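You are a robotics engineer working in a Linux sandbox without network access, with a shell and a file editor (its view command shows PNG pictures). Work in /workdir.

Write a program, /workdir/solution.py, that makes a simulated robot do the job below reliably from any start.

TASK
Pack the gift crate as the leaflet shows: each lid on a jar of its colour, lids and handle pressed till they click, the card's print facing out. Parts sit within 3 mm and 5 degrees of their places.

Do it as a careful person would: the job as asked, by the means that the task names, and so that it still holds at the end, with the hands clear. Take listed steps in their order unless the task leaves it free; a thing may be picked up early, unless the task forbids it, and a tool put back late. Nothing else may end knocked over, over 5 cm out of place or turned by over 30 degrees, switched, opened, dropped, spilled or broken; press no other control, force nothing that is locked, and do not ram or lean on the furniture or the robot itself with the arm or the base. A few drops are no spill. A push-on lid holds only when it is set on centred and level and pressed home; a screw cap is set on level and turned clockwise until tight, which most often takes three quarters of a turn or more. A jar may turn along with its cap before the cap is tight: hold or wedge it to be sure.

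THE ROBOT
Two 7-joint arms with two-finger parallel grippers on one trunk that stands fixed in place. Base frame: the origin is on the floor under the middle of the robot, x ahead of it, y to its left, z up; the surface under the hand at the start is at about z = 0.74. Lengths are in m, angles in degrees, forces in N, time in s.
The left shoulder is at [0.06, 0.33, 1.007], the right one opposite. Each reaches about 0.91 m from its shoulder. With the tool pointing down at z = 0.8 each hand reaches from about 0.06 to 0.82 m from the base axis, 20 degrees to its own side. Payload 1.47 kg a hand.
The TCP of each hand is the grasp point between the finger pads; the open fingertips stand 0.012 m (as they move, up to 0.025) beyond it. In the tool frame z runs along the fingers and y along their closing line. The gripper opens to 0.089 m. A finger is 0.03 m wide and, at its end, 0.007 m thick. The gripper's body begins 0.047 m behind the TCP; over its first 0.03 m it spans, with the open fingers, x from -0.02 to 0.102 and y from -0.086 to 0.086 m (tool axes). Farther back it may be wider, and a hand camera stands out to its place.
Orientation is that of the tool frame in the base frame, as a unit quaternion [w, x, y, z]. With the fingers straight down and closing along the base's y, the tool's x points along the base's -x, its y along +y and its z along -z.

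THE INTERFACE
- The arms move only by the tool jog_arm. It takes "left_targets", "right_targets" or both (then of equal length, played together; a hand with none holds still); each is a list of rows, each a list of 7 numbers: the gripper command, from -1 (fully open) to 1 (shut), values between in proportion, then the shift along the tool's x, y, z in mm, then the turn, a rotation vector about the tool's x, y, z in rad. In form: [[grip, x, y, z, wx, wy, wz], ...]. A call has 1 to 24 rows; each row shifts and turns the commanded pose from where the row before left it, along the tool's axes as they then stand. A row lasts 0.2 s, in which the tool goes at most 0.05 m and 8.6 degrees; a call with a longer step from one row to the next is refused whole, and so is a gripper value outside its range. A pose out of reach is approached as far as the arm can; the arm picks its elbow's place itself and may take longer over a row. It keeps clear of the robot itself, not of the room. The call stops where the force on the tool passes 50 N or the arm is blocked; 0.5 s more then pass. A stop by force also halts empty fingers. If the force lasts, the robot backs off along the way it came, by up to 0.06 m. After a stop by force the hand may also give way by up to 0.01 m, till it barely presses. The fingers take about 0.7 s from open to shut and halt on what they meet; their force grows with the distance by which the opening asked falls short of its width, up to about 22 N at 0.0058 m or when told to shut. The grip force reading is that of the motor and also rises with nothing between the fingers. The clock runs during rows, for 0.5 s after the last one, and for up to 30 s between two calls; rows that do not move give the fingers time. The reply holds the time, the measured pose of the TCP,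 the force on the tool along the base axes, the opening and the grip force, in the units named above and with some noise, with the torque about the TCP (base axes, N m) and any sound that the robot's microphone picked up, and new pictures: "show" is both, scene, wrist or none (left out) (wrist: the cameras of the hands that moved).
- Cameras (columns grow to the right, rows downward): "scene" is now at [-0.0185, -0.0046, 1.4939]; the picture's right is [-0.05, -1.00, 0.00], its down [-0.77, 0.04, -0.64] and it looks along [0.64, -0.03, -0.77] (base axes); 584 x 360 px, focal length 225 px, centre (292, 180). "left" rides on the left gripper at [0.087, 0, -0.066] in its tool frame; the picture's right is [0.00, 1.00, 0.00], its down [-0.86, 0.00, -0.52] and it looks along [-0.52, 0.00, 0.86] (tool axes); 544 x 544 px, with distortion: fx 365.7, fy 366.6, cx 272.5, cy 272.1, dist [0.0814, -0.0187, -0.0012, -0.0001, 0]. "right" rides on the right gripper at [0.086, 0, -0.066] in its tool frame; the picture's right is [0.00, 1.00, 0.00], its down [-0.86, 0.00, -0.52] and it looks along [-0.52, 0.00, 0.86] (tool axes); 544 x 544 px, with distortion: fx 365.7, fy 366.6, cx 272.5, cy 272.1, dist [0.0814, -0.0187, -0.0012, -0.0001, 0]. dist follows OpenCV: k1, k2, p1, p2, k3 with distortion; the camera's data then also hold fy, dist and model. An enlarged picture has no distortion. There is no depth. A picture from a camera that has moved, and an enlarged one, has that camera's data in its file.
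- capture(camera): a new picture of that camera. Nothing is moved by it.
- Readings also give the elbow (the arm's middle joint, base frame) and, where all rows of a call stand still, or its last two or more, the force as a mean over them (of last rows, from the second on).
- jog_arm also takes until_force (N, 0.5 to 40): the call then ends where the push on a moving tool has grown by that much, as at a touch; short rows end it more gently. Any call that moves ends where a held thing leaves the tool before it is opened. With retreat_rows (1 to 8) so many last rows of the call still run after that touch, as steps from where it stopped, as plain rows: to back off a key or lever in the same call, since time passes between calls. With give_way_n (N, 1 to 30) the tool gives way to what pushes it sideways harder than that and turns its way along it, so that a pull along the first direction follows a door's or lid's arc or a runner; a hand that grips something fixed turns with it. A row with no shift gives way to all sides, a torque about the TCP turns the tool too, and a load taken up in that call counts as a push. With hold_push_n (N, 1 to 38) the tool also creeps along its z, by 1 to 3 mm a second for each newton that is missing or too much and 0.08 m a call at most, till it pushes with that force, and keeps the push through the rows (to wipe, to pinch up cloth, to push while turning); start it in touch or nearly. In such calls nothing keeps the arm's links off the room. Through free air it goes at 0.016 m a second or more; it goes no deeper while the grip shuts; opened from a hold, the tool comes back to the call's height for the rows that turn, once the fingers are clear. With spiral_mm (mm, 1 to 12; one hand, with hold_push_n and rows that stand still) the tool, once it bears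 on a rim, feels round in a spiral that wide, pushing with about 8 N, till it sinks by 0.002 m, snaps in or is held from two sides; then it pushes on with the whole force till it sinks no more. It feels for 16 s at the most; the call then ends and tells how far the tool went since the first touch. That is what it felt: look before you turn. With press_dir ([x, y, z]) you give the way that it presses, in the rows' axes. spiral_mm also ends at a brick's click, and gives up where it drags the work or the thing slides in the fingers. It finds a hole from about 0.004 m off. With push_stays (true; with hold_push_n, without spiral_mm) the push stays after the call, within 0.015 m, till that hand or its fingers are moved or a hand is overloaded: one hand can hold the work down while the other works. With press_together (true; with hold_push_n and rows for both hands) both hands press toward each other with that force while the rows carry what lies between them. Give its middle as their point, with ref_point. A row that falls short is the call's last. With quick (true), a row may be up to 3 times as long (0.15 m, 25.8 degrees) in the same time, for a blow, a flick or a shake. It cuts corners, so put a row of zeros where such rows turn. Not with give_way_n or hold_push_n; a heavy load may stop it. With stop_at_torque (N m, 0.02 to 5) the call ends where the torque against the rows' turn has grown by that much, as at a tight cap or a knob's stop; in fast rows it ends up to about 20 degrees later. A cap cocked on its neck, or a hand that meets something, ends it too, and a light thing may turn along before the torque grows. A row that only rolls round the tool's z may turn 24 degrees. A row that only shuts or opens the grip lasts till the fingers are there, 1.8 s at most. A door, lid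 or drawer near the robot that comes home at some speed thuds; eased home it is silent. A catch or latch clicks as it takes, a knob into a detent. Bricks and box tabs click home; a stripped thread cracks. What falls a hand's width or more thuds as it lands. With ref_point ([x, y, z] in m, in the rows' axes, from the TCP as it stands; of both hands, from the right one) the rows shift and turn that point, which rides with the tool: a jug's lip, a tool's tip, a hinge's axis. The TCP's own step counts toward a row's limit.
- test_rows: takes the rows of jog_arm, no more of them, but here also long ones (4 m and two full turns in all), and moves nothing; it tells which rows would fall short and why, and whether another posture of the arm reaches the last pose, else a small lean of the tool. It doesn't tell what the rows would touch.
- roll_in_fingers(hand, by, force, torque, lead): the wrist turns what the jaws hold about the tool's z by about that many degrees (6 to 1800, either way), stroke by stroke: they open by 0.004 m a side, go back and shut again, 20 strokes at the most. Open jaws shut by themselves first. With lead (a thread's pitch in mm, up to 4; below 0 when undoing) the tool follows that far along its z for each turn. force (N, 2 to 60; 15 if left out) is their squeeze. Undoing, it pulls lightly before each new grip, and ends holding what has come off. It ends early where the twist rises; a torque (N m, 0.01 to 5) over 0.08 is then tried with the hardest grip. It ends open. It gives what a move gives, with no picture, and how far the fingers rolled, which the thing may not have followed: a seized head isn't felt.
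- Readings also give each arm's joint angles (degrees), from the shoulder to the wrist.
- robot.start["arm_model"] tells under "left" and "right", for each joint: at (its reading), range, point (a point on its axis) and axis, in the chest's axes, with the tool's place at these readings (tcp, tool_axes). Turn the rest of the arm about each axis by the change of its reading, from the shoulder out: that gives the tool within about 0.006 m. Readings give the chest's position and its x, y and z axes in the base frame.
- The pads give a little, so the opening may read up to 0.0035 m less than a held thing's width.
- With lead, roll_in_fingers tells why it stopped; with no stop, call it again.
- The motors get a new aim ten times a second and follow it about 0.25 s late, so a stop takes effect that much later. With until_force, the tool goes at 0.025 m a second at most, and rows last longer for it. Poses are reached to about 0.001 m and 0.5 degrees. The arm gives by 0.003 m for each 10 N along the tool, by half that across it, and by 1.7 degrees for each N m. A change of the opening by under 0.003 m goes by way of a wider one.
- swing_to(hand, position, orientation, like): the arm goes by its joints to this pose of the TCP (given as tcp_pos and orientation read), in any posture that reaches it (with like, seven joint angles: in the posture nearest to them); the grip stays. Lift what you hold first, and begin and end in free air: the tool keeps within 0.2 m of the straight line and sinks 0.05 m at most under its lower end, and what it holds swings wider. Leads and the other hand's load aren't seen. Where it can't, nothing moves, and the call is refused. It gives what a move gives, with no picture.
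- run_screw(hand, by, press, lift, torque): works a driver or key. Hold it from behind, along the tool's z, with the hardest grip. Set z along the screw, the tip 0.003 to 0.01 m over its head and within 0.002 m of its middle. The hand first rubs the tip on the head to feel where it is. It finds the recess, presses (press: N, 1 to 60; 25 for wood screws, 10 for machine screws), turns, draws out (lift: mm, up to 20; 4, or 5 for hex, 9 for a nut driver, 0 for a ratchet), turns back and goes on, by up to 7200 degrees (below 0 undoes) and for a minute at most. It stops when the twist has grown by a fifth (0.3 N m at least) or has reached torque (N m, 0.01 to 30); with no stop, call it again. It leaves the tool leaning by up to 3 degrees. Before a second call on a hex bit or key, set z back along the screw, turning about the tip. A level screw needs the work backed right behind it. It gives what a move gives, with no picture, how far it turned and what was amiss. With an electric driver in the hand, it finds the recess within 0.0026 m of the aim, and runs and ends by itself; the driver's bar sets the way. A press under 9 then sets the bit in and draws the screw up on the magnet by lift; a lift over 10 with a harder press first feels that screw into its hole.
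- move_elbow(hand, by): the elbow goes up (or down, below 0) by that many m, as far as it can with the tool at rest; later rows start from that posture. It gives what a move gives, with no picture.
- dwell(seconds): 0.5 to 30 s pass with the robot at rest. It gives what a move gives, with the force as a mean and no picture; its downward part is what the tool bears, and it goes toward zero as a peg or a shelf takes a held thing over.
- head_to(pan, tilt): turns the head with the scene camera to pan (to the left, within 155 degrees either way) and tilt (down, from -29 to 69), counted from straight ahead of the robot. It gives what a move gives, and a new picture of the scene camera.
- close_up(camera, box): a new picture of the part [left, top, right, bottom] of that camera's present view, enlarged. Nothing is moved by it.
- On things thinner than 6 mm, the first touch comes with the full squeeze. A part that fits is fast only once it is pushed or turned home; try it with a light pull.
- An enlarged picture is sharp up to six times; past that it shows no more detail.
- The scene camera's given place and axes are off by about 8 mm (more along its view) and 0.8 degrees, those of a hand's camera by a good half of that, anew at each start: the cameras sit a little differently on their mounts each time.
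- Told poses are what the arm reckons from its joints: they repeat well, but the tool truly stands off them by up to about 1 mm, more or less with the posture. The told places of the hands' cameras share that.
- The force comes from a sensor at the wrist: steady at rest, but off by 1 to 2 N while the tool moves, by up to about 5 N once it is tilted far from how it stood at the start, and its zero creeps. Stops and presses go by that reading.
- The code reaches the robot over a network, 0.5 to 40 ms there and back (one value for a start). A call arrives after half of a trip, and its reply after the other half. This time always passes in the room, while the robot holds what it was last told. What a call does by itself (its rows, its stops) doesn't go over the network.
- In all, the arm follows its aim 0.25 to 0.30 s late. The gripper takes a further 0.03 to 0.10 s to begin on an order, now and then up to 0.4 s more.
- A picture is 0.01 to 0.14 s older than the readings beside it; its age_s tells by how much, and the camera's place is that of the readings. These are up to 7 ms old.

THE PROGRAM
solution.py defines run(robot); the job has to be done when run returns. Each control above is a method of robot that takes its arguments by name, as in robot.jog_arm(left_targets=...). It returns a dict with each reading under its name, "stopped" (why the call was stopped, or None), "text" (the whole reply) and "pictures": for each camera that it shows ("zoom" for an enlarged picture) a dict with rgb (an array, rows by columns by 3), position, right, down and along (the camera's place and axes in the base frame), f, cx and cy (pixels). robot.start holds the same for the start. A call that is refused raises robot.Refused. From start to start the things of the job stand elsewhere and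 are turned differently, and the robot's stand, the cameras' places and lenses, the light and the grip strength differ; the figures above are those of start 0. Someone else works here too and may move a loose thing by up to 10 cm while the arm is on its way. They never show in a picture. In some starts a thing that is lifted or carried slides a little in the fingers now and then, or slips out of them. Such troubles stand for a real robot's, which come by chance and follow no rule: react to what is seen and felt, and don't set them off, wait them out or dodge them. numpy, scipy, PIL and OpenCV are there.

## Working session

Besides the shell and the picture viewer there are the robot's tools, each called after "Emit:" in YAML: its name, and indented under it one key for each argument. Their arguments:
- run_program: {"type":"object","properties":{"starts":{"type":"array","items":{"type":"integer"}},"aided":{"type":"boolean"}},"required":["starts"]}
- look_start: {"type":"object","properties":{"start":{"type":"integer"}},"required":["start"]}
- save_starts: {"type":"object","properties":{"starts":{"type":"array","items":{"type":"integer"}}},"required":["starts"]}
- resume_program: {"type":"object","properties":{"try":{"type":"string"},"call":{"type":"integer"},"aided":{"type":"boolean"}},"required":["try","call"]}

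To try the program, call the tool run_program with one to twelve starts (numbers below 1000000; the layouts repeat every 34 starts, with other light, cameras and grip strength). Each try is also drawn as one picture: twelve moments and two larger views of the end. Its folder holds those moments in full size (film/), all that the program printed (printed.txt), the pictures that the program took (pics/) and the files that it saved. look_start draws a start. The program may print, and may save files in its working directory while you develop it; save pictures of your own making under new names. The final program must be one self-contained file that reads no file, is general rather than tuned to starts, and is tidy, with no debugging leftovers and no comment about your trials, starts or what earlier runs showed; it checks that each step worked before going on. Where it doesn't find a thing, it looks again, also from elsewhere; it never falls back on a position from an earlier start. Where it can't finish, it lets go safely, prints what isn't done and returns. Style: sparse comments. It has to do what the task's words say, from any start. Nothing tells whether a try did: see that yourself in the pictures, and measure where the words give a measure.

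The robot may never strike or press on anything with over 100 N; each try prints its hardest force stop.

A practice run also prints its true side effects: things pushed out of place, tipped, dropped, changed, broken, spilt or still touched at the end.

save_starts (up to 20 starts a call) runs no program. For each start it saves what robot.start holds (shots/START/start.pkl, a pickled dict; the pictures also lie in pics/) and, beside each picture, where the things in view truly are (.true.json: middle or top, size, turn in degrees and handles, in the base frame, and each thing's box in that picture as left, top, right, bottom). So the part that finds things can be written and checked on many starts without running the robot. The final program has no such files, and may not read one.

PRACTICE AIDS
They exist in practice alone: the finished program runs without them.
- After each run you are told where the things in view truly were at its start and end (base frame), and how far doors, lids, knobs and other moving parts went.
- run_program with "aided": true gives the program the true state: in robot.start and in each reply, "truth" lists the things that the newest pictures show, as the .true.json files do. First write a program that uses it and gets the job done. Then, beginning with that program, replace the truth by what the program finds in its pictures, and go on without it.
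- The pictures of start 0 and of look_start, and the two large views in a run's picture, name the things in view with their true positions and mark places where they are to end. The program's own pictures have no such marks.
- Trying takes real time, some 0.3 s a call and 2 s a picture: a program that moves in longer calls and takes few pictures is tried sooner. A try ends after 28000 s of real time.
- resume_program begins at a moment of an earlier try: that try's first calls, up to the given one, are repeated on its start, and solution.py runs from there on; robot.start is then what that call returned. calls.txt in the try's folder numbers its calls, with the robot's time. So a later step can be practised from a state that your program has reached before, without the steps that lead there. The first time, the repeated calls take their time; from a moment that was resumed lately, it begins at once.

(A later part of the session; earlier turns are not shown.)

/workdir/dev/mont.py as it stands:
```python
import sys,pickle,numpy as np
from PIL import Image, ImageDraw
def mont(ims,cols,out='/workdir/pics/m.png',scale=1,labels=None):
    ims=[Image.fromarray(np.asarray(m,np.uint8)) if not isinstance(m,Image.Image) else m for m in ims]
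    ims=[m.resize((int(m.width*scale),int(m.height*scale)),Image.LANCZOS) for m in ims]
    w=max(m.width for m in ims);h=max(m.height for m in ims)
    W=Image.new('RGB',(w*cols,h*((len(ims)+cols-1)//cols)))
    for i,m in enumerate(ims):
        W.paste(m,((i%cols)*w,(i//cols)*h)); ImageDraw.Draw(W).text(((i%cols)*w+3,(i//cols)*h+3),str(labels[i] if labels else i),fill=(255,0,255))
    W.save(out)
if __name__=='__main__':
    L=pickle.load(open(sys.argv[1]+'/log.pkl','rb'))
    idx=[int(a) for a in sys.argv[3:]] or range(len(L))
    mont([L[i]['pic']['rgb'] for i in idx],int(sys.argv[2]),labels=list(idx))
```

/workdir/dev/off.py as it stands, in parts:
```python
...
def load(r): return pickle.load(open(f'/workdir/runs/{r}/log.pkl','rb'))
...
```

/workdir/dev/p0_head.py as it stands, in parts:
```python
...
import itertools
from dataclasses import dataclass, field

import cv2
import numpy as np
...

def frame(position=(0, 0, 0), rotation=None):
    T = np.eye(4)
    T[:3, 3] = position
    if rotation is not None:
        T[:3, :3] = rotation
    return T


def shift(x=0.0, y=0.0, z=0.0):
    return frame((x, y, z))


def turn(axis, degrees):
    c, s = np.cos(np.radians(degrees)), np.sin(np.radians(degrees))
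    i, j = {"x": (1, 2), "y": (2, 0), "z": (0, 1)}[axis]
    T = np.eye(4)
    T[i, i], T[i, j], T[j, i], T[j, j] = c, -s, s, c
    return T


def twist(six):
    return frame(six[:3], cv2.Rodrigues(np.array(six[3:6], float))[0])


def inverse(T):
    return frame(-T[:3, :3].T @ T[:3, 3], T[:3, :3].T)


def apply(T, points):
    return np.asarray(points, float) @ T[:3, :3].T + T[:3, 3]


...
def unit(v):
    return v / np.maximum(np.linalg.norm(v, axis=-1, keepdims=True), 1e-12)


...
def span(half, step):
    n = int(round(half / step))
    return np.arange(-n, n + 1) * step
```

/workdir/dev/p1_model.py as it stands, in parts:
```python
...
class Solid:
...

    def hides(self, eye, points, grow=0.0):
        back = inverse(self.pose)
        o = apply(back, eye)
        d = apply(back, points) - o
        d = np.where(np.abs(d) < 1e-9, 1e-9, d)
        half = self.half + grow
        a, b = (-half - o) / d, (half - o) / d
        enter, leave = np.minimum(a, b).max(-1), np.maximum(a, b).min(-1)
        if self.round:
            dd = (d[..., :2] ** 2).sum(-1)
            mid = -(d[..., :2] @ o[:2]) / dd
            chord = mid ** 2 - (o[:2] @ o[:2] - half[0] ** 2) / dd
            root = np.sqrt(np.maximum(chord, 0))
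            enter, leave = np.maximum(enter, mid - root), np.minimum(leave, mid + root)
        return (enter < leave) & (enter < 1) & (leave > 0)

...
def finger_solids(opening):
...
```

Emit:
run_program:
  starts: [44,45,46,47,49,50,51,52,53]
  aided: true

```text
start 44: the program ran to its end; ended at 57 s after 36 calls; force stops 0; side effects: none; picture: runs/013_start44/film.png
truly, at the start (base frame, m): gift crate middle [0.615, 0.067, 0.764], turned -1.0 degrees; long divider middle [0.724, 0.319, 0.766], turned -92.0 degrees; short divider middle [0.65, 0.321, 0.766], turned -2.0 degrees; short divider middle [0.687, 0.32, 0.766], turned -2.0 degrees; chilli jar middle [0.591, 0.368, 0.786], turned 91.0 degrees; chilli jar middle [0.395, 0.25, 0.782], turned 95.0 degrees; celery jar middle [0.511, 0.405, 0.786], turned -92.0 degrees; celery jar middle [0.571, 0.283, 0.786], turned 153.0 degrees; cheese jar middle [0.9, 0.3, 0.782], turned 72.0 degrees; cheese jar middle [0.446, 0.085, 0.782], turned -118.0 degrees; gift card middle [0.732, -0.204, 0.774], turned -90.0 degrees; red lid middle [0.409, -0.186, 0.746], turned -104.0 degrees; red lid middle [0.674, -0.162, 0.75], turned -90.0 degrees; green lid middle [0.554, -0.169, 0.75], turned -15.0 degrees; green lid middle [0.674, -0.246, 0.75], turned -90.0 degrees; yellow lid middle [0.399, -0.085, 0.746], turned 2.0 degrees
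truly, at the end (base frame, m): gift crate middle [0.615, 0.067, 0.764], turned -1.0 degrees; long divider middle [0.724, 0.319, 0.766], turned -92.0 degrees; short divider middle [0.65, 0.321, 0.766], turned -2.0 degrees; short divider middle [0.687, 0.32, 0.766], turned -2.0 degrees; chilli jar middle [0.591, 0.368, 0.786], turned 91.0 degrees; chilli jar middle [0.395, 0.25, 0.782], turned 95.0 degrees; celery jar middle [0.511, 0.405, 0.786], turned -92.0 degrees; celery jar middle [0.571, 0.283, 0.786], turned 153.0 degrees; cheese jar middle [0.9, 0.3, 0.782], turned 72.0 degrees; cheese jar middle [0.446, 0.085, 0.782], turned -118.0 degrees; gift card middle [0.732, -0.204, 0.774], turned -90.0 degrees; red lid middle [0.409, -0.186, 0.746], turned -104.0 degrees; red lid middle [0.674, -0.162, 0.75], turned -90.0 degrees; green lid middle [0.554, -0.169, 0.75], turned -15.0 degrees; green lid middle [0.674, -0.246, 0.75], turned -90.0 degrees; yellow lid middle [0.399, -0.085, 0.746], turned 2.0 degrees

start 45: the program ran to its end; ended at 56 s after 36 calls; force stops 0; side effects: none; picture: runs/013_start45/film.png
truly, at the start (base frame, m): gift crate middle [0.59, -0.06, 0.764], turned -90.0 degrees; long divider middle [0.728, 0.22, 0.766], turned -90.0 degrees; short divider middle [0.654, 0.22, 0.766], turned 0.0 degrees; short divider middle [0.691, 0.22, 0.766], turned 0.0 degrees; chilli jar middle [0.605, 0.136, 0.786], turned 26.0 degrees; chilli jar middle [0.793, 0.286, 0.782], turned 39.0 degrees; celery jar middle [0.355, 0.198, 0.782], turned -130.0 degrees; celery jar middle [0.367, 0.082, 0.782], turned -160.0 degrees; cheese jar middle [0.589, 0.314, 0.786], turned 157.0 degrees; cheese jar middle [0.543, 0.225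, 0.786], turned 22.0 degrees; gift card middle [0.732, -0.304, 0.774], turned -90.0 degrees; red lid middle [0.514, -0.346, 0.75], turned -90.0 degrees; red lid middle [0.456, 0.001, 0.746], turned 114.0 degrees; green lid middle [0.396, -0.428, 0.746], turned -83.0 degrees; green lid middle [0.664, -0.315, 0.75], turned 6.0 degrees; yellow lid middle [0.714, -0.102, 0.746], turned -172.0 degrees
truly, at the end (base frame, m): gift crate middle [0.59, -0.06, 0.764], turned -90.0 degrees; long divider middle [0.728, 0.22, 0.766], turned -90.0 degrees; short divider middle [0.654, 0.22, 0.766], turned 0.0 degrees; short divider middle [0.691, 0.22, 0.766], turned 0.0 degrees; chilli jar middle [0.605, 0.136, 0.786], turned 26.0 degrees; chilli jar middle [0.793, 0.286, 0.782], turned 39.0 degrees; celery jar middle [0.355, 0.198, 0.782], turned -130.0 degrees; celery jar middle [0.367, 0.082, 0.782], turned -160.0 degrees; cheese jar middle [0.589, 0.314, 0.786], turned 157.0 degrees; cheese jar middle [0.543, 0.225, 0.786], turned 22.0 degrees; gift card middle [0.732, -0.304, 0.774], turned -90.0 degrees; red lid middle [0.514, -0.346, 0.75], turned -90.0 degrees; red lid middle [0.456, 0.001, 0.746], turned 114.0 degrees; green lid middle [0.396, -0.428, 0.746], turned -83.0 degrees; green lid middle [0.664, -0.315, 0.75], turned 6.0 degrees; yellow lid middle [0.714, -0.102, 0.746], turned -172.0 degrees

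start 46: the program ran to its end; ended at 61 s after 36 calls; force stops 0; side effects: none; picture: runs/013_start46/film.png
truly, at the start (base frame, m): gift crate middle [0.67, -0.114, 0.764], turned 165.0 degrees; long divider middle [0.785, 0.191, 0.766], turned -89.0 degrees; short divider middle [0.711, 0.19, 0.766], turned 1.0 degrees; short divider middle [0.748, 0.191, 0.766], turned 1.0 degrees; chilli jar middle [0.398, 0.078, 0.782], turned -74.0 degrees; chilli jar middle [0.447, -0.112, 0.782], turned 85.0 degrees; celery jar middle [0.568, 0.266, 0.786], turned -89.0 degrees; celery jar middle [0.621, 0.113, 0.786], turned 64.0 degrees; cheese jar middle [0.433, 0.286, 0.782], turned -104.0 degrees; cheese jar middle [0.647, 0.212, 0.786], turned 25.0 degrees; gift card middle [0.782, -0.354, 0.774], turned -90.0 degrees; red lid middle [0.573, -0.404, 0.75], turned -128.0 degrees; red lid middle [0.724, -0.312, 0.75], turned -90.0 degrees; green lid middle [0.644, -0.312, 0.75], turned -90.0 degrees; green lid middle [0.683, -0.548, 0.746], turned 158.0 degrees; yellow lid middle [0.416, -0.025, 0.746], turned -95.0 degrees
truly, at the end (base frame, m): gift crate middle [0.67, -0.114, 0.764], turned 165.0 degrees; long divider middle [0.785, 0.191, 0.766], turned -89.0 degrees; short divider middle [0.711, 0.19, 0.766], turned 1.0 degrees; short divider middle [0.748, 0.191, 0.766], turned 1.0 degrees; chilli jar middle [0.398, 0.078, 0.782], turned -74.0 degrees; chilli jar middle [0.447, -0.112, 0.782], turned 85.0 degrees; celery jar middle [0.568, 0.266, 0.786], turned -89.0 degrees; celery jar middle [0.621, 0.113, 0.786], turned 64.0 degrees; cheese jar middle [0.433, 0.286, 0.782], turned -104.0 degrees; cheese jar middle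 [0.647, 0.212, 0.786], turned 25.0 degrees; gift card middle [0.782, -0.354, 0.774], turned -90.0 degrees; red lid middle [0.573, -0.404, 0.75], turned -128.0 degrees; red lid middle [0.724, -0.312, 0.75], turned -90.0 degrees; green lid middle [0.644, -0.312, 0.75], turned -90.0 degrees; green lid middle [0.683, -0.548, 0.746], turned 158.0 degrees; yellow lid middle [0.416, -0.025, 0.746], turned -95.0 degrees

start 47: the program ran to its end; ended at 59 s after 36 calls; force stops 0; side effects: none; picture: runs/013_start47/film.png
truly, at the start (base frame, m): gift crate middle [0.59, -0.06, 0.764], turned -90.0 degrees; long divider middle [0.728, 0.22, 0.766], turned -90.0 degrees; short divider middle [0.654, 0.22, 0.766], turned 0.0 degrees; short divider middle [0.691, 0.22, 0.766], turned 0.0 degrees; chilli jar middle [0.399, -0.047, 0.782], turned 39.0 degrees; chilli jar middle [0.504, 0.22, 0.786], turned -10.0 degrees; celery jar middle [0.299, 0.264, 0.782], turned 3.0 degrees; celery jar middle [0.363, 0.156, 0.782], turned 118.0 degrees; cheese jar middle [0.566, 0.306, 0.786], turned -37.0 degrees; cheese jar middle [0.6, 0.126, 0.786], turned -151.0 degrees; gift card middle [0.732, -0.304, 0.774], turned -90.0 degrees; red lid middle [0.319, -0.242, 0.746], turned -138.0 degrees; red lid middle [0.718, -0.105, 0.746], turned -40.0 degrees; green lid middle [0.396, -0.152, 0.746], turned -1.0 degrees; green lid middle [0.592, -0.498, 0.746], turned -118.0 degrees; yellow lid middle [0.523, -0.319, 0.75], turned -14.0 degrees
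truly, at the end (base frame, m): gift crate middle [0.59, -0.06, 0.764], turned -90.0 degrees; long divider middle [0.728, 0.22, 0.766], turned -90.0 degrees; short divider middle [0.654, 0.22, 0.766], turned 0.0 degrees; short divider middle [0.691, 0.22, 0.766], turned 0.0 degrees; chilli jar middle [0.399, -0.047, 0.782], turned 39.0 degrees; chilli jar middle [0.504, 0.22, 0.786], turned -10.0 degrees; celery jar middle [0.299, 0.264, 0.782], turned 3.0 degrees; celery jar middle [0.363, 0.156, 0.782], turned 118.0 degrees; cheese jar middle [0.566, 0.306, 0.786], turned -37.0 degrees; cheese jar middle [0.6, 0.126, 0.786], turned -151.0 degrees; gift card middle [0.732, -0.304, 0.774], turned -90.0 degrees; red lid middle [0.319, -0.242, 0.746], turned -138.0 degrees; red lid middle [0.718, -0.105, 0.746], turned -40.0 degrees; green lid middle [0.396, -0.152, 0.746], turned -1.0 degrees; green lid middle [0.592, -0.498, 0.746], turned -118.0 degrees; yellow lid middle [0.523, -0.319, 0.75], turned -14.0 degrees

start 49: the program ran to its end; ended at 60 s after 36 calls; force stops 0; side effects: none; picture: runs/013_start49/film.png
truly, at the start (base frame, m): gift crate middle [0.579, 0.058, 0.764], turned -90.0 degrees; long divider middle [0.728, 0.32, 0.766], turned -90.0 degrees; short divider middle [0.654, 0.32, 0.766], turned 0.0 degrees; short divider middle [0.691, 0.32, 0.766], turned 0.0 degrees; chilli jar middle [0.453, 0.067, 0.782], turned 26.0 degrees; chilli jar middle [0.325, 0.229, 0.782], turned -138.0 degrees; celery jar middle [0.512, 0.4, 0.786], turned -90.0 degrees; celery jar middle [0.534, 0.24, 0.786], turned -103.0 degrees; cheese jar middle [0.84, 0.33, 0.782], turned -114.0 degrees; cheese jar middle [0.605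, 0.328, 0.786], turned 179.0 degrees; gift card middle [0.732, -0.204, 0.774], turned -90.0 degrees; red lid middle [0.831, -0.22, 0.746], turned -5.0 degrees; red lid middle [0.325, -0.203, 0.746], turned -111.0 degrees; green lid middle [0.72, 0.0, 0.746], turned 54.0 degrees; green lid middle [0.414, -0.054, 0.746], turned 75.0 degrees; yellow lid middle [0.549, -0.169, 0.75], turned -111.0 degrees
truly, at the end (base frame, m): gift crate middle [0.579, 0.058, 0.764], turned -90.0 degrees; long divider middle [0.728, 0.32, 0.766], turned -90.0 degrees; short divider middle [0.654, 0.32, 0.766], turned 0.0 degrees; short divider middle [0.691, 0.32, 0.766], turned 0.0 degrees; chilli jar middle [0.453, 0.067, 0.782], turned 26.0 degrees; chilli jar middle [0.325, 0.229, 0.782], turned -138.0 degrees; celery jar middle [0.512, 0.4, 0.786], turned -90.0 degrees; celery jar middle [0.534, 0.24, 0.786], turned -103.0 degrees; cheese jar middle [0.84, 0.33, 0.782], turned -114.0 degrees; cheese jar middle [0.605, 0.328, 0.786], turned 179.0 degrees; gift card middle [0.732, -0.204, 0.774], turned -90.0 degrees; red lid middle [0.831, -0.22, 0.746], turned -5.0 degrees; red lid middle [0.325, -0.203, 0.746], turned -111.0 degrees; green lid middle [0.72, 0.0, 0.746], turned 54.0 degrees; green lid middle [0.414, -0.054, 0.746], turned 75.0 degrees; yellow lid middle [0.549, -0.169, 0.75], turned -111.0 degrees

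start 50: the program ran to its end; ended at 61 s after 36 calls; force stops 0; side effects: none; picture: runs/013_start50/film.png
truly, at the start (base frame, m): gift crate middle [0.636, 0.002, 0.764], turned -91.0 degrees; long divider middle [0.767, 0.304, 0.766], turned -91.0 degrees; short divider middle [0.693, 0.305, 0.766], turned -1.0 degrees; short divider middle [0.73, 0.305, 0.766], turned -1.0 degrees; chilli jar middle [0.454, 0.04, 0.782], turned 92.0 degrees; chilli jar middle [0.908, 0.265, 0.782], turned -132.0 degrees; celery jar middle [0.552, 0.387, 0.786], turned -91.0 degrees; celery jar middle [0.771, 0.0, 0.782], turned 49.0 degrees; cheese jar middle [0.571, 0.305, 0.786], turned -53.0 degrees; cheese jar middle [0.611, 0.221, 0.786], turned 69.0 degrees; gift card middle [0.782, -0.254, 0.774], turned -90.0 degrees; red lid middle [0.639, -0.471, 0.746], turned 96.0 degrees; red lid middle [0.584, -0.22, 0.75], turned -13.0 degrees; green lid middle [0.463, -0.161, 0.746], turned -82.0 degrees; green lid middle [0.899, -0.29, 0.746], turned -28.0 degrees; yellow lid middle [0.409, -0.304, 0.746], turned -164.0 degrees
truly, at the end (base frame, m): gift crate middle [0.636, 0.002, 0.764], turned -91.0 degrees; long divider middle [0.767, 0.304, 0.766], turned -91.0 degrees; short divider middle [0.693, 0.305, 0.766], turned -1.0 degrees; short divider middle [0.73, 0.305, 0.766], turned -1.0 degrees; chilli jar middle [0.454, 0.04, 0.782], turned 92.0 degrees; chilli jar middle [0.908, 0.265, 0.782], turned -132.0 degrees; celery jar middle [0.552, 0.387, 0.786], turned -91.0 degrees; celery jar middle [0.771, 0.0, 0.782], turned 49.0 degrees; cheese jar middle [0.571, 0.305, 0.786], turned -53.0 degrees; cheese jar middle [0.611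, 0.221, 0.786], turned 69.0 degrees; gift card middle [0.782, -0.254, 0.774], turned -90.0 degrees; red lid middle [0.639, -0.471, 0.746], turned 96.0 degrees; red lid middle [0.584, -0.22, 0.75], turned -13.0 degrees; green lid middle [0.463, -0.161, 0.746], turned -82.0 degrees; green lid middle [0.899, -0.29, 0.746], turned -28.0 degrees; yellow lid middle [0.409, -0.304, 0.746], turned -164.0 degrees

start 51: the program ran to its end; ended at 58 s after 36 calls; force stops 0; side effects: none; picture: runs/013_start51/film.png
truly, at the start (base frame, m): gift crate middle [0.485, -0.109, 0.764], turned 169.0 degrees; long divider middle [0.789, 0.179, 0.766], turned -90.0 degrees; short divider middle [0.715, 0.179, 0.766], turned 0.0 degrees; short divider middle [0.752, 0.179, 0.766], turned 0.0 degrees; chilli jar middle [0.443, 0.273, 0.782], turned 123.0 degrees; chilli jar middle [0.373, 0.135, 0.782], turned -105.0 degrees; celery jar middle [0.573, 0.259, 0.786], turned -90.0 degrees; celery jar middle [0.726, -0.178, 0.782], turned 17.0 degrees; cheese jar middle [0.723, 0.004, 0.782], turned 106.0 degrees; cheese jar middle [0.645, 0.126, 0.786], turned -17.0 degrees; gift card middle [0.782, -0.354, 0.774], turned -90.0 degrees; red lid middle [0.696, -0.388, 0.75], turned 124.0 degrees; red lid middle [0.726, -0.079, 0.746], turned 97.0 degrees; green lid middle [0.706, -0.577, 0.746], turned 65.0 degrees; green lid middle [0.914, -0.411, 0.746], turned -66.0 degrees; yellow lid middle [0.409, -0.311, 0.746], turned 88.0 degrees
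truly, at the end (base frame, m): gift crate middle [0.485, -0.109, 0.764], turned 169.0 degrees; long divider middle [0.789, 0.179, 0.766], turned -90.0 degrees; short divider middle [0.715, 0.179, 0.766], turned 0.0 degrees; short divider middle [0.752, 0.179, 0.766], turned 0.0 degrees; chilli jar middle [0.443, 0.273, 0.782], turned 123.0 degrees; chilli jar middle [0.373, 0.135, 0.782], turned -105.0 degrees; celery jar middle [0.573, 0.259, 0.786], turned -90.0 degrees; celery jar middle [0.726, -0.178, 0.782], turned 17.0 degrees; cheese jar middle [0.723, 0.004, 0.782], turned 106.0 degrees; cheese jar middle [0.645, 0.126, 0.786], turned -17.0 degrees; gift card middle [0.782, -0.354, 0.774], turned -90.0 degrees; red lid middle [0.696, -0.388, 0.75], turned 124.0 degrees; red lid middle [0.726, -0.079, 0.746], turned 97.0 degrees; green lid middle [0.706, -0.577, 0.746], turned 65.0 degrees; green lid middle [0.914, -0.411, 0.746], turned -66.0 degrees; yellow lid middle [0.409, -0.311, 0.746], turned 88.0 degrees

start 52: the program ran to its end; ended at 62 s after 36 calls; force stops 0; side effects: none; picture: runs/013_start52/film.png
truly, at the start (base frame, m): gift crate middle [0.672, -0.121, 0.764], turned -98.0 degrees; long divider middle [0.789, 0.164, 0.766], turned -92.0 degrees; short divider middle [0.715, 0.167, 0.766], turned -2.0 degrees; short divider middle [0.752, 0.166, 0.766], turned -2.0 degrees; chilli jar middle [0.659, 0.127, 0.786], turned -131.0 degrees; chilli jar middle [0.449, 0.007, 0.782], turned -150.0 degrees; celery jar middle [0.576, 0.253, 0.786], turned -92.0 degrees; celery jar middle [0.391, 0.21, 0.782], turned -3.0 degrees; cheese jar middle [0.658, 0.25, 0.786], turned 28.0 degrees; cheese jar middle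 [0.576, 0.123, 0.786], turned 83.0 degrees; gift card middle [0.782, -0.354, 0.774], turned -90.0 degrees; red lid middle [0.378, -0.319, 0.746], turned -164.0 degrees; green lid middle [0.572, -0.407, 0.75], turned -20.0 degrees; green lid middle [0.686, -0.413, 0.75], turned 176.0 degrees; yellow lid middle [0.7, -0.575, 0.746], turned 164.0 degrees; yellow lid middle [0.445, -0.217, 0.746], turned 123.0 degrees
truly, at the end (base frame, m): gift crate middle [0.672, -0.121, 0.764], turned -98.0 degrees; long divider middle [0.789, 0.164, 0.766], turned -92.0 degrees; short divider middle [0.715, 0.167, 0.766], turned -2.0 degrees; short divider middle [0.752, 0.166, 0.766], turned -2.0 degrees; chilli jar middle [0.659, 0.127, 0.786], turned -131.0 degrees; chilli jar middle [0.449, 0.007, 0.782], turned -150.0 degrees; celery jar middle [0.576, 0.253, 0.786], turned -92.0 degrees; celery jar middle [0.391, 0.21, 0.782], turned -3.0 degrees; cheese jar middle [0.658, 0.25, 0.786], turned 28.0 degrees; cheese jar middle [0.576, 0.123, 0.786], turned 83.0 degrees; gift card middle [0.782, -0.354, 0.774], turned -90.0 degrees; red lid middle [0.378, -0.319, 0.746], turned -164.0 degrees; red lid middle [0.839, -0.412, 0.746], turned 174.0 degrees; green lid middle [0.572, -0.407, 0.75], turned -20.0 degrees; green lid middle [0.686, -0.413, 0.75], turned 176.0 degrees; yellow lid middle [0.7, -0.575, 0.746], turned 164.0 degrees

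start 53: the program ran to its end; ended at 60 s after 36 calls; force stops 0; side effects: none; picture: runs/013_start53/film.png
truly, at the start (base frame, m): gift crate middle [0.647, -0.093, 0.764], turned -88.0 degrees; long divider middle [0.778, 0.17, 0.766], turned -90.0 degrees; short divider middle [0.704, 0.17, 0.766], turned 0.0 degrees; short divider middle [0.741, 0.17, 0.766], turned 0.0 degrees; chilli jar middle [0.66, 0.105, 0.786], turned -87.0 degrees; chilli jar middle [0.42, 0.116, 0.782], turned -151.0 degrees; celery jar middle [0.562, 0.25, 0.786], turned -90.0 degrees; celery jar middle [0.359, 0.231, 0.782], turned -90.0 degrees; cheese jar middle [0.556, 0.169, 0.786], turned -82.0 degrees; cheese jar middle [0.519, -0.046, 0.782], turned 154.0 degrees; gift card middle [0.786, -0.343, 0.774], turned -88.0 degrees; red lid middle [0.373, -0.338, 0.746], turned 9.0 degrees; red lid middle [0.773, -0.099, 0.746], turned -100.0 degrees; green lid middle [0.648, -0.333, 0.75], turned -31.0 degrees; green lid middle [0.709, -0.418, 0.75], turned 1.0 degrees; yellow lid middle [0.502, -0.135, 0.746], turned -151.0 degrees
truly, at the end (base frame, m): gift crate middle [0.647, -0.093, 0.764], turned -88.0 degrees; long divider middle [0.778, 0.17, 0.766], turned -90.0 degrees; short divider middle [0.704, 0.17, 0.766], turned 0.0 degrees; short divider middle [0.741, 0.17, 0.766], turned 0.0 degrees; chilli jar middle [0.66, 0.105, 0.786], turned -87.0 degrees; chilli jar middle [0.42, 0.116, 0.782], turned -151.0 degrees; celery jar middle [0.562, 0.25, 0.786], turned -90.0 degrees; celery jar middle [0.359, 0.231, 0.782], turned -90.0 degrees; cheese jar middle [0.556, 0.169, 0.786], turned -82.0 degrees; cheese jar middle [0.519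, -0.046, 0.782], turned 154.0 degrees; gift card middle [0.786, -0.343, 0.774], turned -88.0 degrees; red lid middle [0.373, -0.338, 0.746], turned 9.0 degrees; red lid middle [0.773, -0.099, 0.746], turned -100.0 degrees; green lid middle [0.648, -0.333, 0.75], turned -31.0 degrees; green lid middle [0.709, -0.418, 0.75], turned 1.0 degrees; yellow lid middle [0.502, -0.135, 0.746], turned -151.0 degrees
```

```bash
cd /workdir/dev; cat > ds.py <<'E'
import glob,pickle,re
RUNS=sorted([d for d in glob.glob('/workdir/runs/01[123]_start*')],key=lambda d:int(d.split('start')[1])%34)
def data():
    for d in RUNS: yield int(d.split('start')[1]),pickle.load(open(d+'/log.pkl','rb'))
def one(s): return pickle.load(open([d for d in RUNS if d.endswith('start%d'%s)][0]+'/log.pkl','rb'))
E
python3 -c "
from ds import *;from mont import mont
D=[(s,L[0]['pic']['rgb'][:300]) for s,L in data()]
mont([d[1] for d in D],4,labels=[d[0] for d in D],scale=.85)"
```

```text
(no output)
```

View /workdir/pics/m.png

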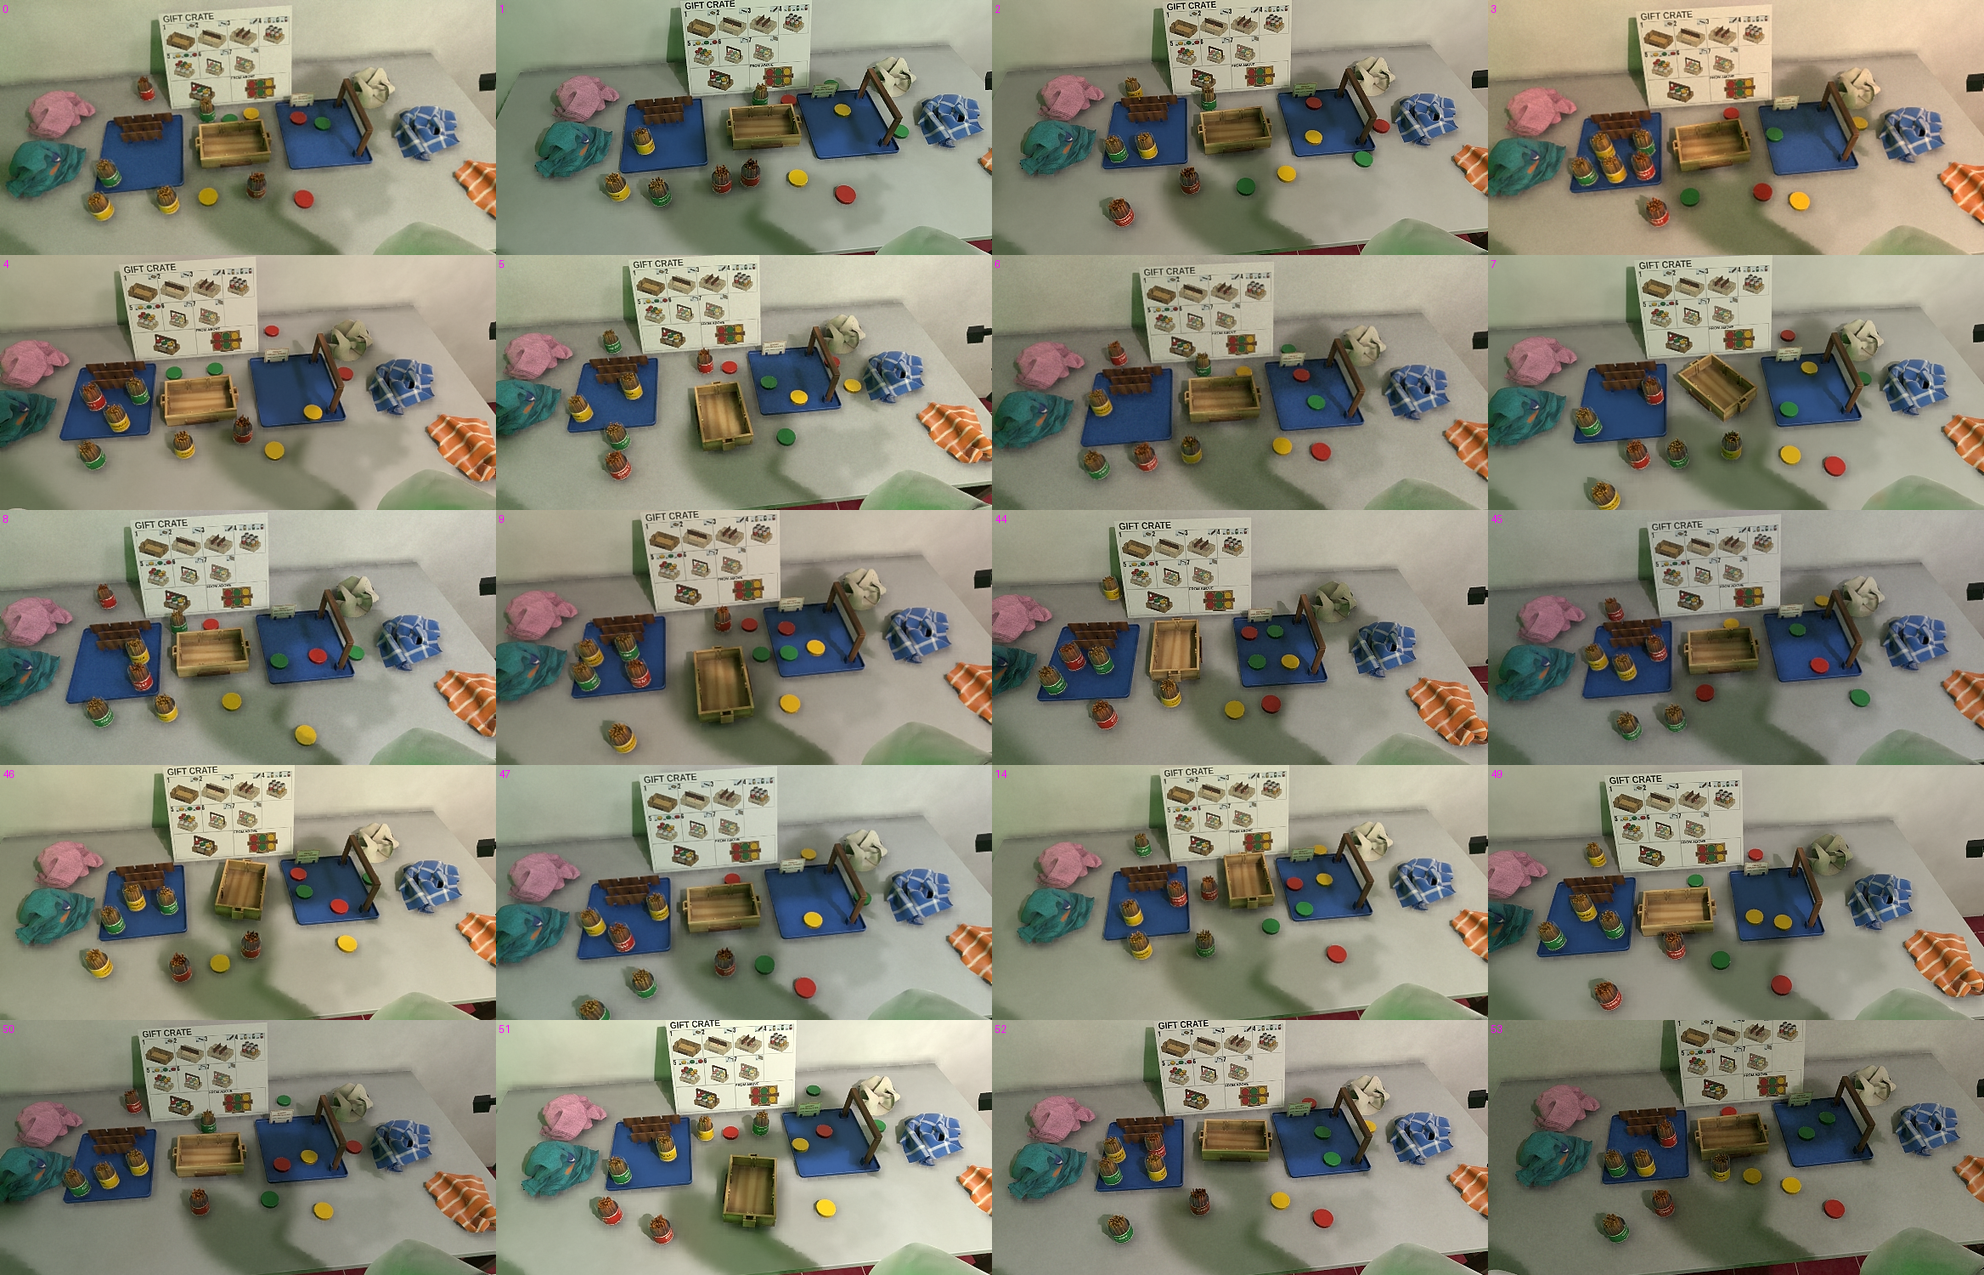

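```bash
cd /workdir/dev
cat > p3_view.py <<'E'


# ---------------------------------------------------------------- pictures

class Camera:
    def __init__(self, name):
        self.name = name
        self.error = np.zeros(6)
        self.white = None


def white_of(rgb):
    """The colour of the table and the wall: the commonest tint among the brighter pixels."""
    pixels = rgb[::4, ::4].reshape(-1, 3) + 1
    pixels = pixels[(pixels.min(1) > np.percentile(pixels.min(1), 60)) & (pixels.max(1) < 250)]
    tint = pixels / pixels.mean(1, keepdims=True)
    return np.median(tint[np.ptp(tint, axis=1) <= np.median(np.ptp(tint, axis=1)) + 0.1], axis=0)


class View:
    """One picture, with the robot's own parts that may stand in its way."""

    def __init__(self, camera, picture, body=()):
        self.camera, self.body = camera, list(body)
        u, _, v = np.linalg.svd(np.array([picture["right"], picture["down"], picture["along"]]).T)
        self.told = frame(picture["position"], u @ v)
        self.focal = np.array([picture["f"], picture.get("fy", picture["f"])])
        self.centre = np.array([picture["cx"], picture["cy"]])
        self.lens = picture.get("dist", np.zeros(5))
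        self.rgb = picture["rgb"].astype(np.float32)
        self.size = np.array(self.rgb.shape[1::-1])
        if camera.white is None:
            camera.white = white_of(self.rgb)
        self.smooth = cv2.GaussianBlur(np.sqrt(self.rgb + 8) * 16, (0, 0), 0.7)

    @property
    def pose(self):
        return self.told @ twist(self.camera.error)

    @property
    def eye(self):
        return self.pose[:3, 3]

    def project(self, points):
        c = apply(inverse(self.pose), points)
        xy = np.clip(c[..., :2] / np.maximum(c[..., 2:], 1e-3), -1.4, 1.4)
        k1, k2, p1, p2 = self.lens[:4]
        r2 = (xy ** 2).sum(-1, keepdims=True)
        return (xy * (1 + k1 * r2 + k2 * r2 ** 2 + 2 * xy @ [[p2], [p1]]) + r2 * [p2, p1]) * self.focal + self.centre

    def pixel_size(self, point):
        return np.linalg.norm(point - self.eye) / self.focal[0]

    def shows(self, points, solids=(), grow=0.001):
        uv = self.project(points)
        seen = ((uv > 4) & (uv < self.size - 5)).all(-1)
        for group, margin in ((self.body, 0.002), (solids, grow)):
            for s in group:
                if seen.any() and s.may_hide(self.eye, points[seen]):
                    seen[seen] = ~s.hides(self.eye, points[seen], margin)
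        return seen

    def read(self, image, points):
        uv = np.clip(np.rint(self.project(points)).astype(int), 0, self.size - 1)
        return image[uv[..., 1], uv[..., 0]]

    def normals(self, points, tangents):
        return unit(self.project(points + 1e-4 * tangents) - self.project(points))[:, ::-1] * [1, -1]

    @cached_property
    def edges(self):
        """How much of an edge each pixel is, from 0 to 1, for eight directions."""
        gx, gy = (cv2.Sobel(self.smooth, -1, *d) / 8 for d in ((1, 0), (0, 1)))
        across = np.stack([np.linalg.norm(gx * np.cos(a) + gy * np.sin(a), axis=2)
                           for a in np.arange(8, dtype=np.float32) * np.float32(np.pi / 8)], -1)
        strength = np.maximum(across - np.roll(across, 4, -1), 0)
        return cv2.GaussianBlur(strength / (strength + 5), (0, 0), 0.8)

    def nearest_edges(self, points, tangents, reach):
        """For each point of an outline: whether an edge runs near it, that edge's pixel and its normal."""
        uv, n = self.project(points), self.normals(points, tangents)
        steps = span(reach + 1, 0.5)
        profile = 0
        for k in (-2, -1, 0, 1, 2):
            at = (uv[:, None] + steps[:, None] * n[:, None] + k * n[:, None, ::-1] * [1, -1]).astype(np.float32)
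            profile = profile + cv2.remap(self.smooth, at[..., 0], at[..., 1], cv2.INTER_CUBIC) / 5
        slope = np.linalg.norm(profile[:, 2:] - profile[:, :-2], axis=2)
        a, b, c, steps = slope[:, :-2], slope[:, 1:-1], slope[:, 2:], steps[2:-2]
        peaks = np.where((b >= a) & (b > c), b * np.exp(-0.5 * (steps / reach) ** 2), 0)
        best = np.arange(len(uv)), peaks.argmax(1)
        offset = steps[best[1]] + 0.25 * (a - c)[best] / np.minimum((a - 2 * b + c)[best], -1e-6)
        return peaks[best] > 2.5, uv + offset[:, None] * n, n
E
python3 - <<'E'
import re
s=open('/workdir/dev/p0_head.py').read()
s=s.replace("from dataclasses import dataclass, field\n","from dataclasses import dataclass, field\nfrom functools import cached_property\n")
open('/workdir/dev/p0_head.py','w').write(s)
s=open('/workdir/dev/p1_model.py').read()
s=s.replace('''    def hides(self, eye''','''    def may_hide(self, eye, points):
        to, rays = self.pose[:3, 3] - eye, unit(points - eye)
        return (to @ to - (rays @ to).max() ** 2) < (np.linalg.norm(self.half) + 0.005) ** 2

    def hides(self, eye''')
open('/workdir/dev/p1_model.py','w').write(s)
E
cat > lib.py <<'E'
# dev: load the program's parts into one namespace
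import glob,sys,os,time,pickle
_src=''.join(open(f).read() for f in sorted(glob.glob('/workdir/dev/p[0-9]_*.py')))
open('/tmp/prog.py','w').write(_src)
exec(compile(_src,'/tmp/prog.py','exec'))
from ds import *
from mont import mont
np.set_printoptions(suppress=True,linewidth=200,precision=4)
def tool_of(e):
    st=e['state'];w,x,y,z=st[e['h']+'_orientation'];return frame(st[e['h']+'_tcp_pos'],Rotation.from_quat([x,y,z,w]).as_matrix())
def views_of(L):
    cams={n:Camera(n) for n in('scene','left','right')};V=[]
    for e in L:
        body=[] if e['h']=='scene' else [s.at(tool_of(e)) for s in finger_solids(e['state'][e['h']+'_width'])]
        V.append(View(cams[e['h']],e['pic'],body))
    return cams,V
def truth_of(L):
    out=[];
    for e in L[:1]:
        for t in e['truth']:
            c=t['centre'];T=frame((c[0],c[1],t['foot_top_z'][0]))@turn('z',t['yaw'])
            if t['name']=='gift crate':T=T@shift(0,.0036,0)
            out.append((t['name'],T))
    return out
def ortho(v,T,xr,yr,res):
    x,y=np.meshgrid(np.arange(*xr,res),np.arange(yr[1],yr[0],-res))
    uv=v.project(apply(T,np.stack([x,y,0*x],-1))).astype(np.float32)
    return cv2.remap(v.rgb,uv[...,0],uv[...,1],cv2.INTER_CUBIC).clip(0,255).astype(np.uint8)
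def draw(v,pts,col=(255,0,255),im=None,k=1):
    if im is None: im=cv2.resize(v.rgb.astype(np.uint8),None,fx=k,fy=k,interpolation=cv2.INTER_CUBIC)
    if len(pts):
        for u in (v.project(pts)+.5)*k-.5: cv2.circle(im,tuple(int(round(a*16)) for a in u),10,col,-1,cv2.LINE_AA,4)
    return im
E
cat > t1.py <<'E'
from lib import *
import matplotlib
E
python3 t1.py
```

```text
Traceback (most recent call last):
  File "/workdir/dev/t1.py", line 2, in <module>
    import matplotlib
ModuleNotFoundError: No module named 'matplotlib'
```

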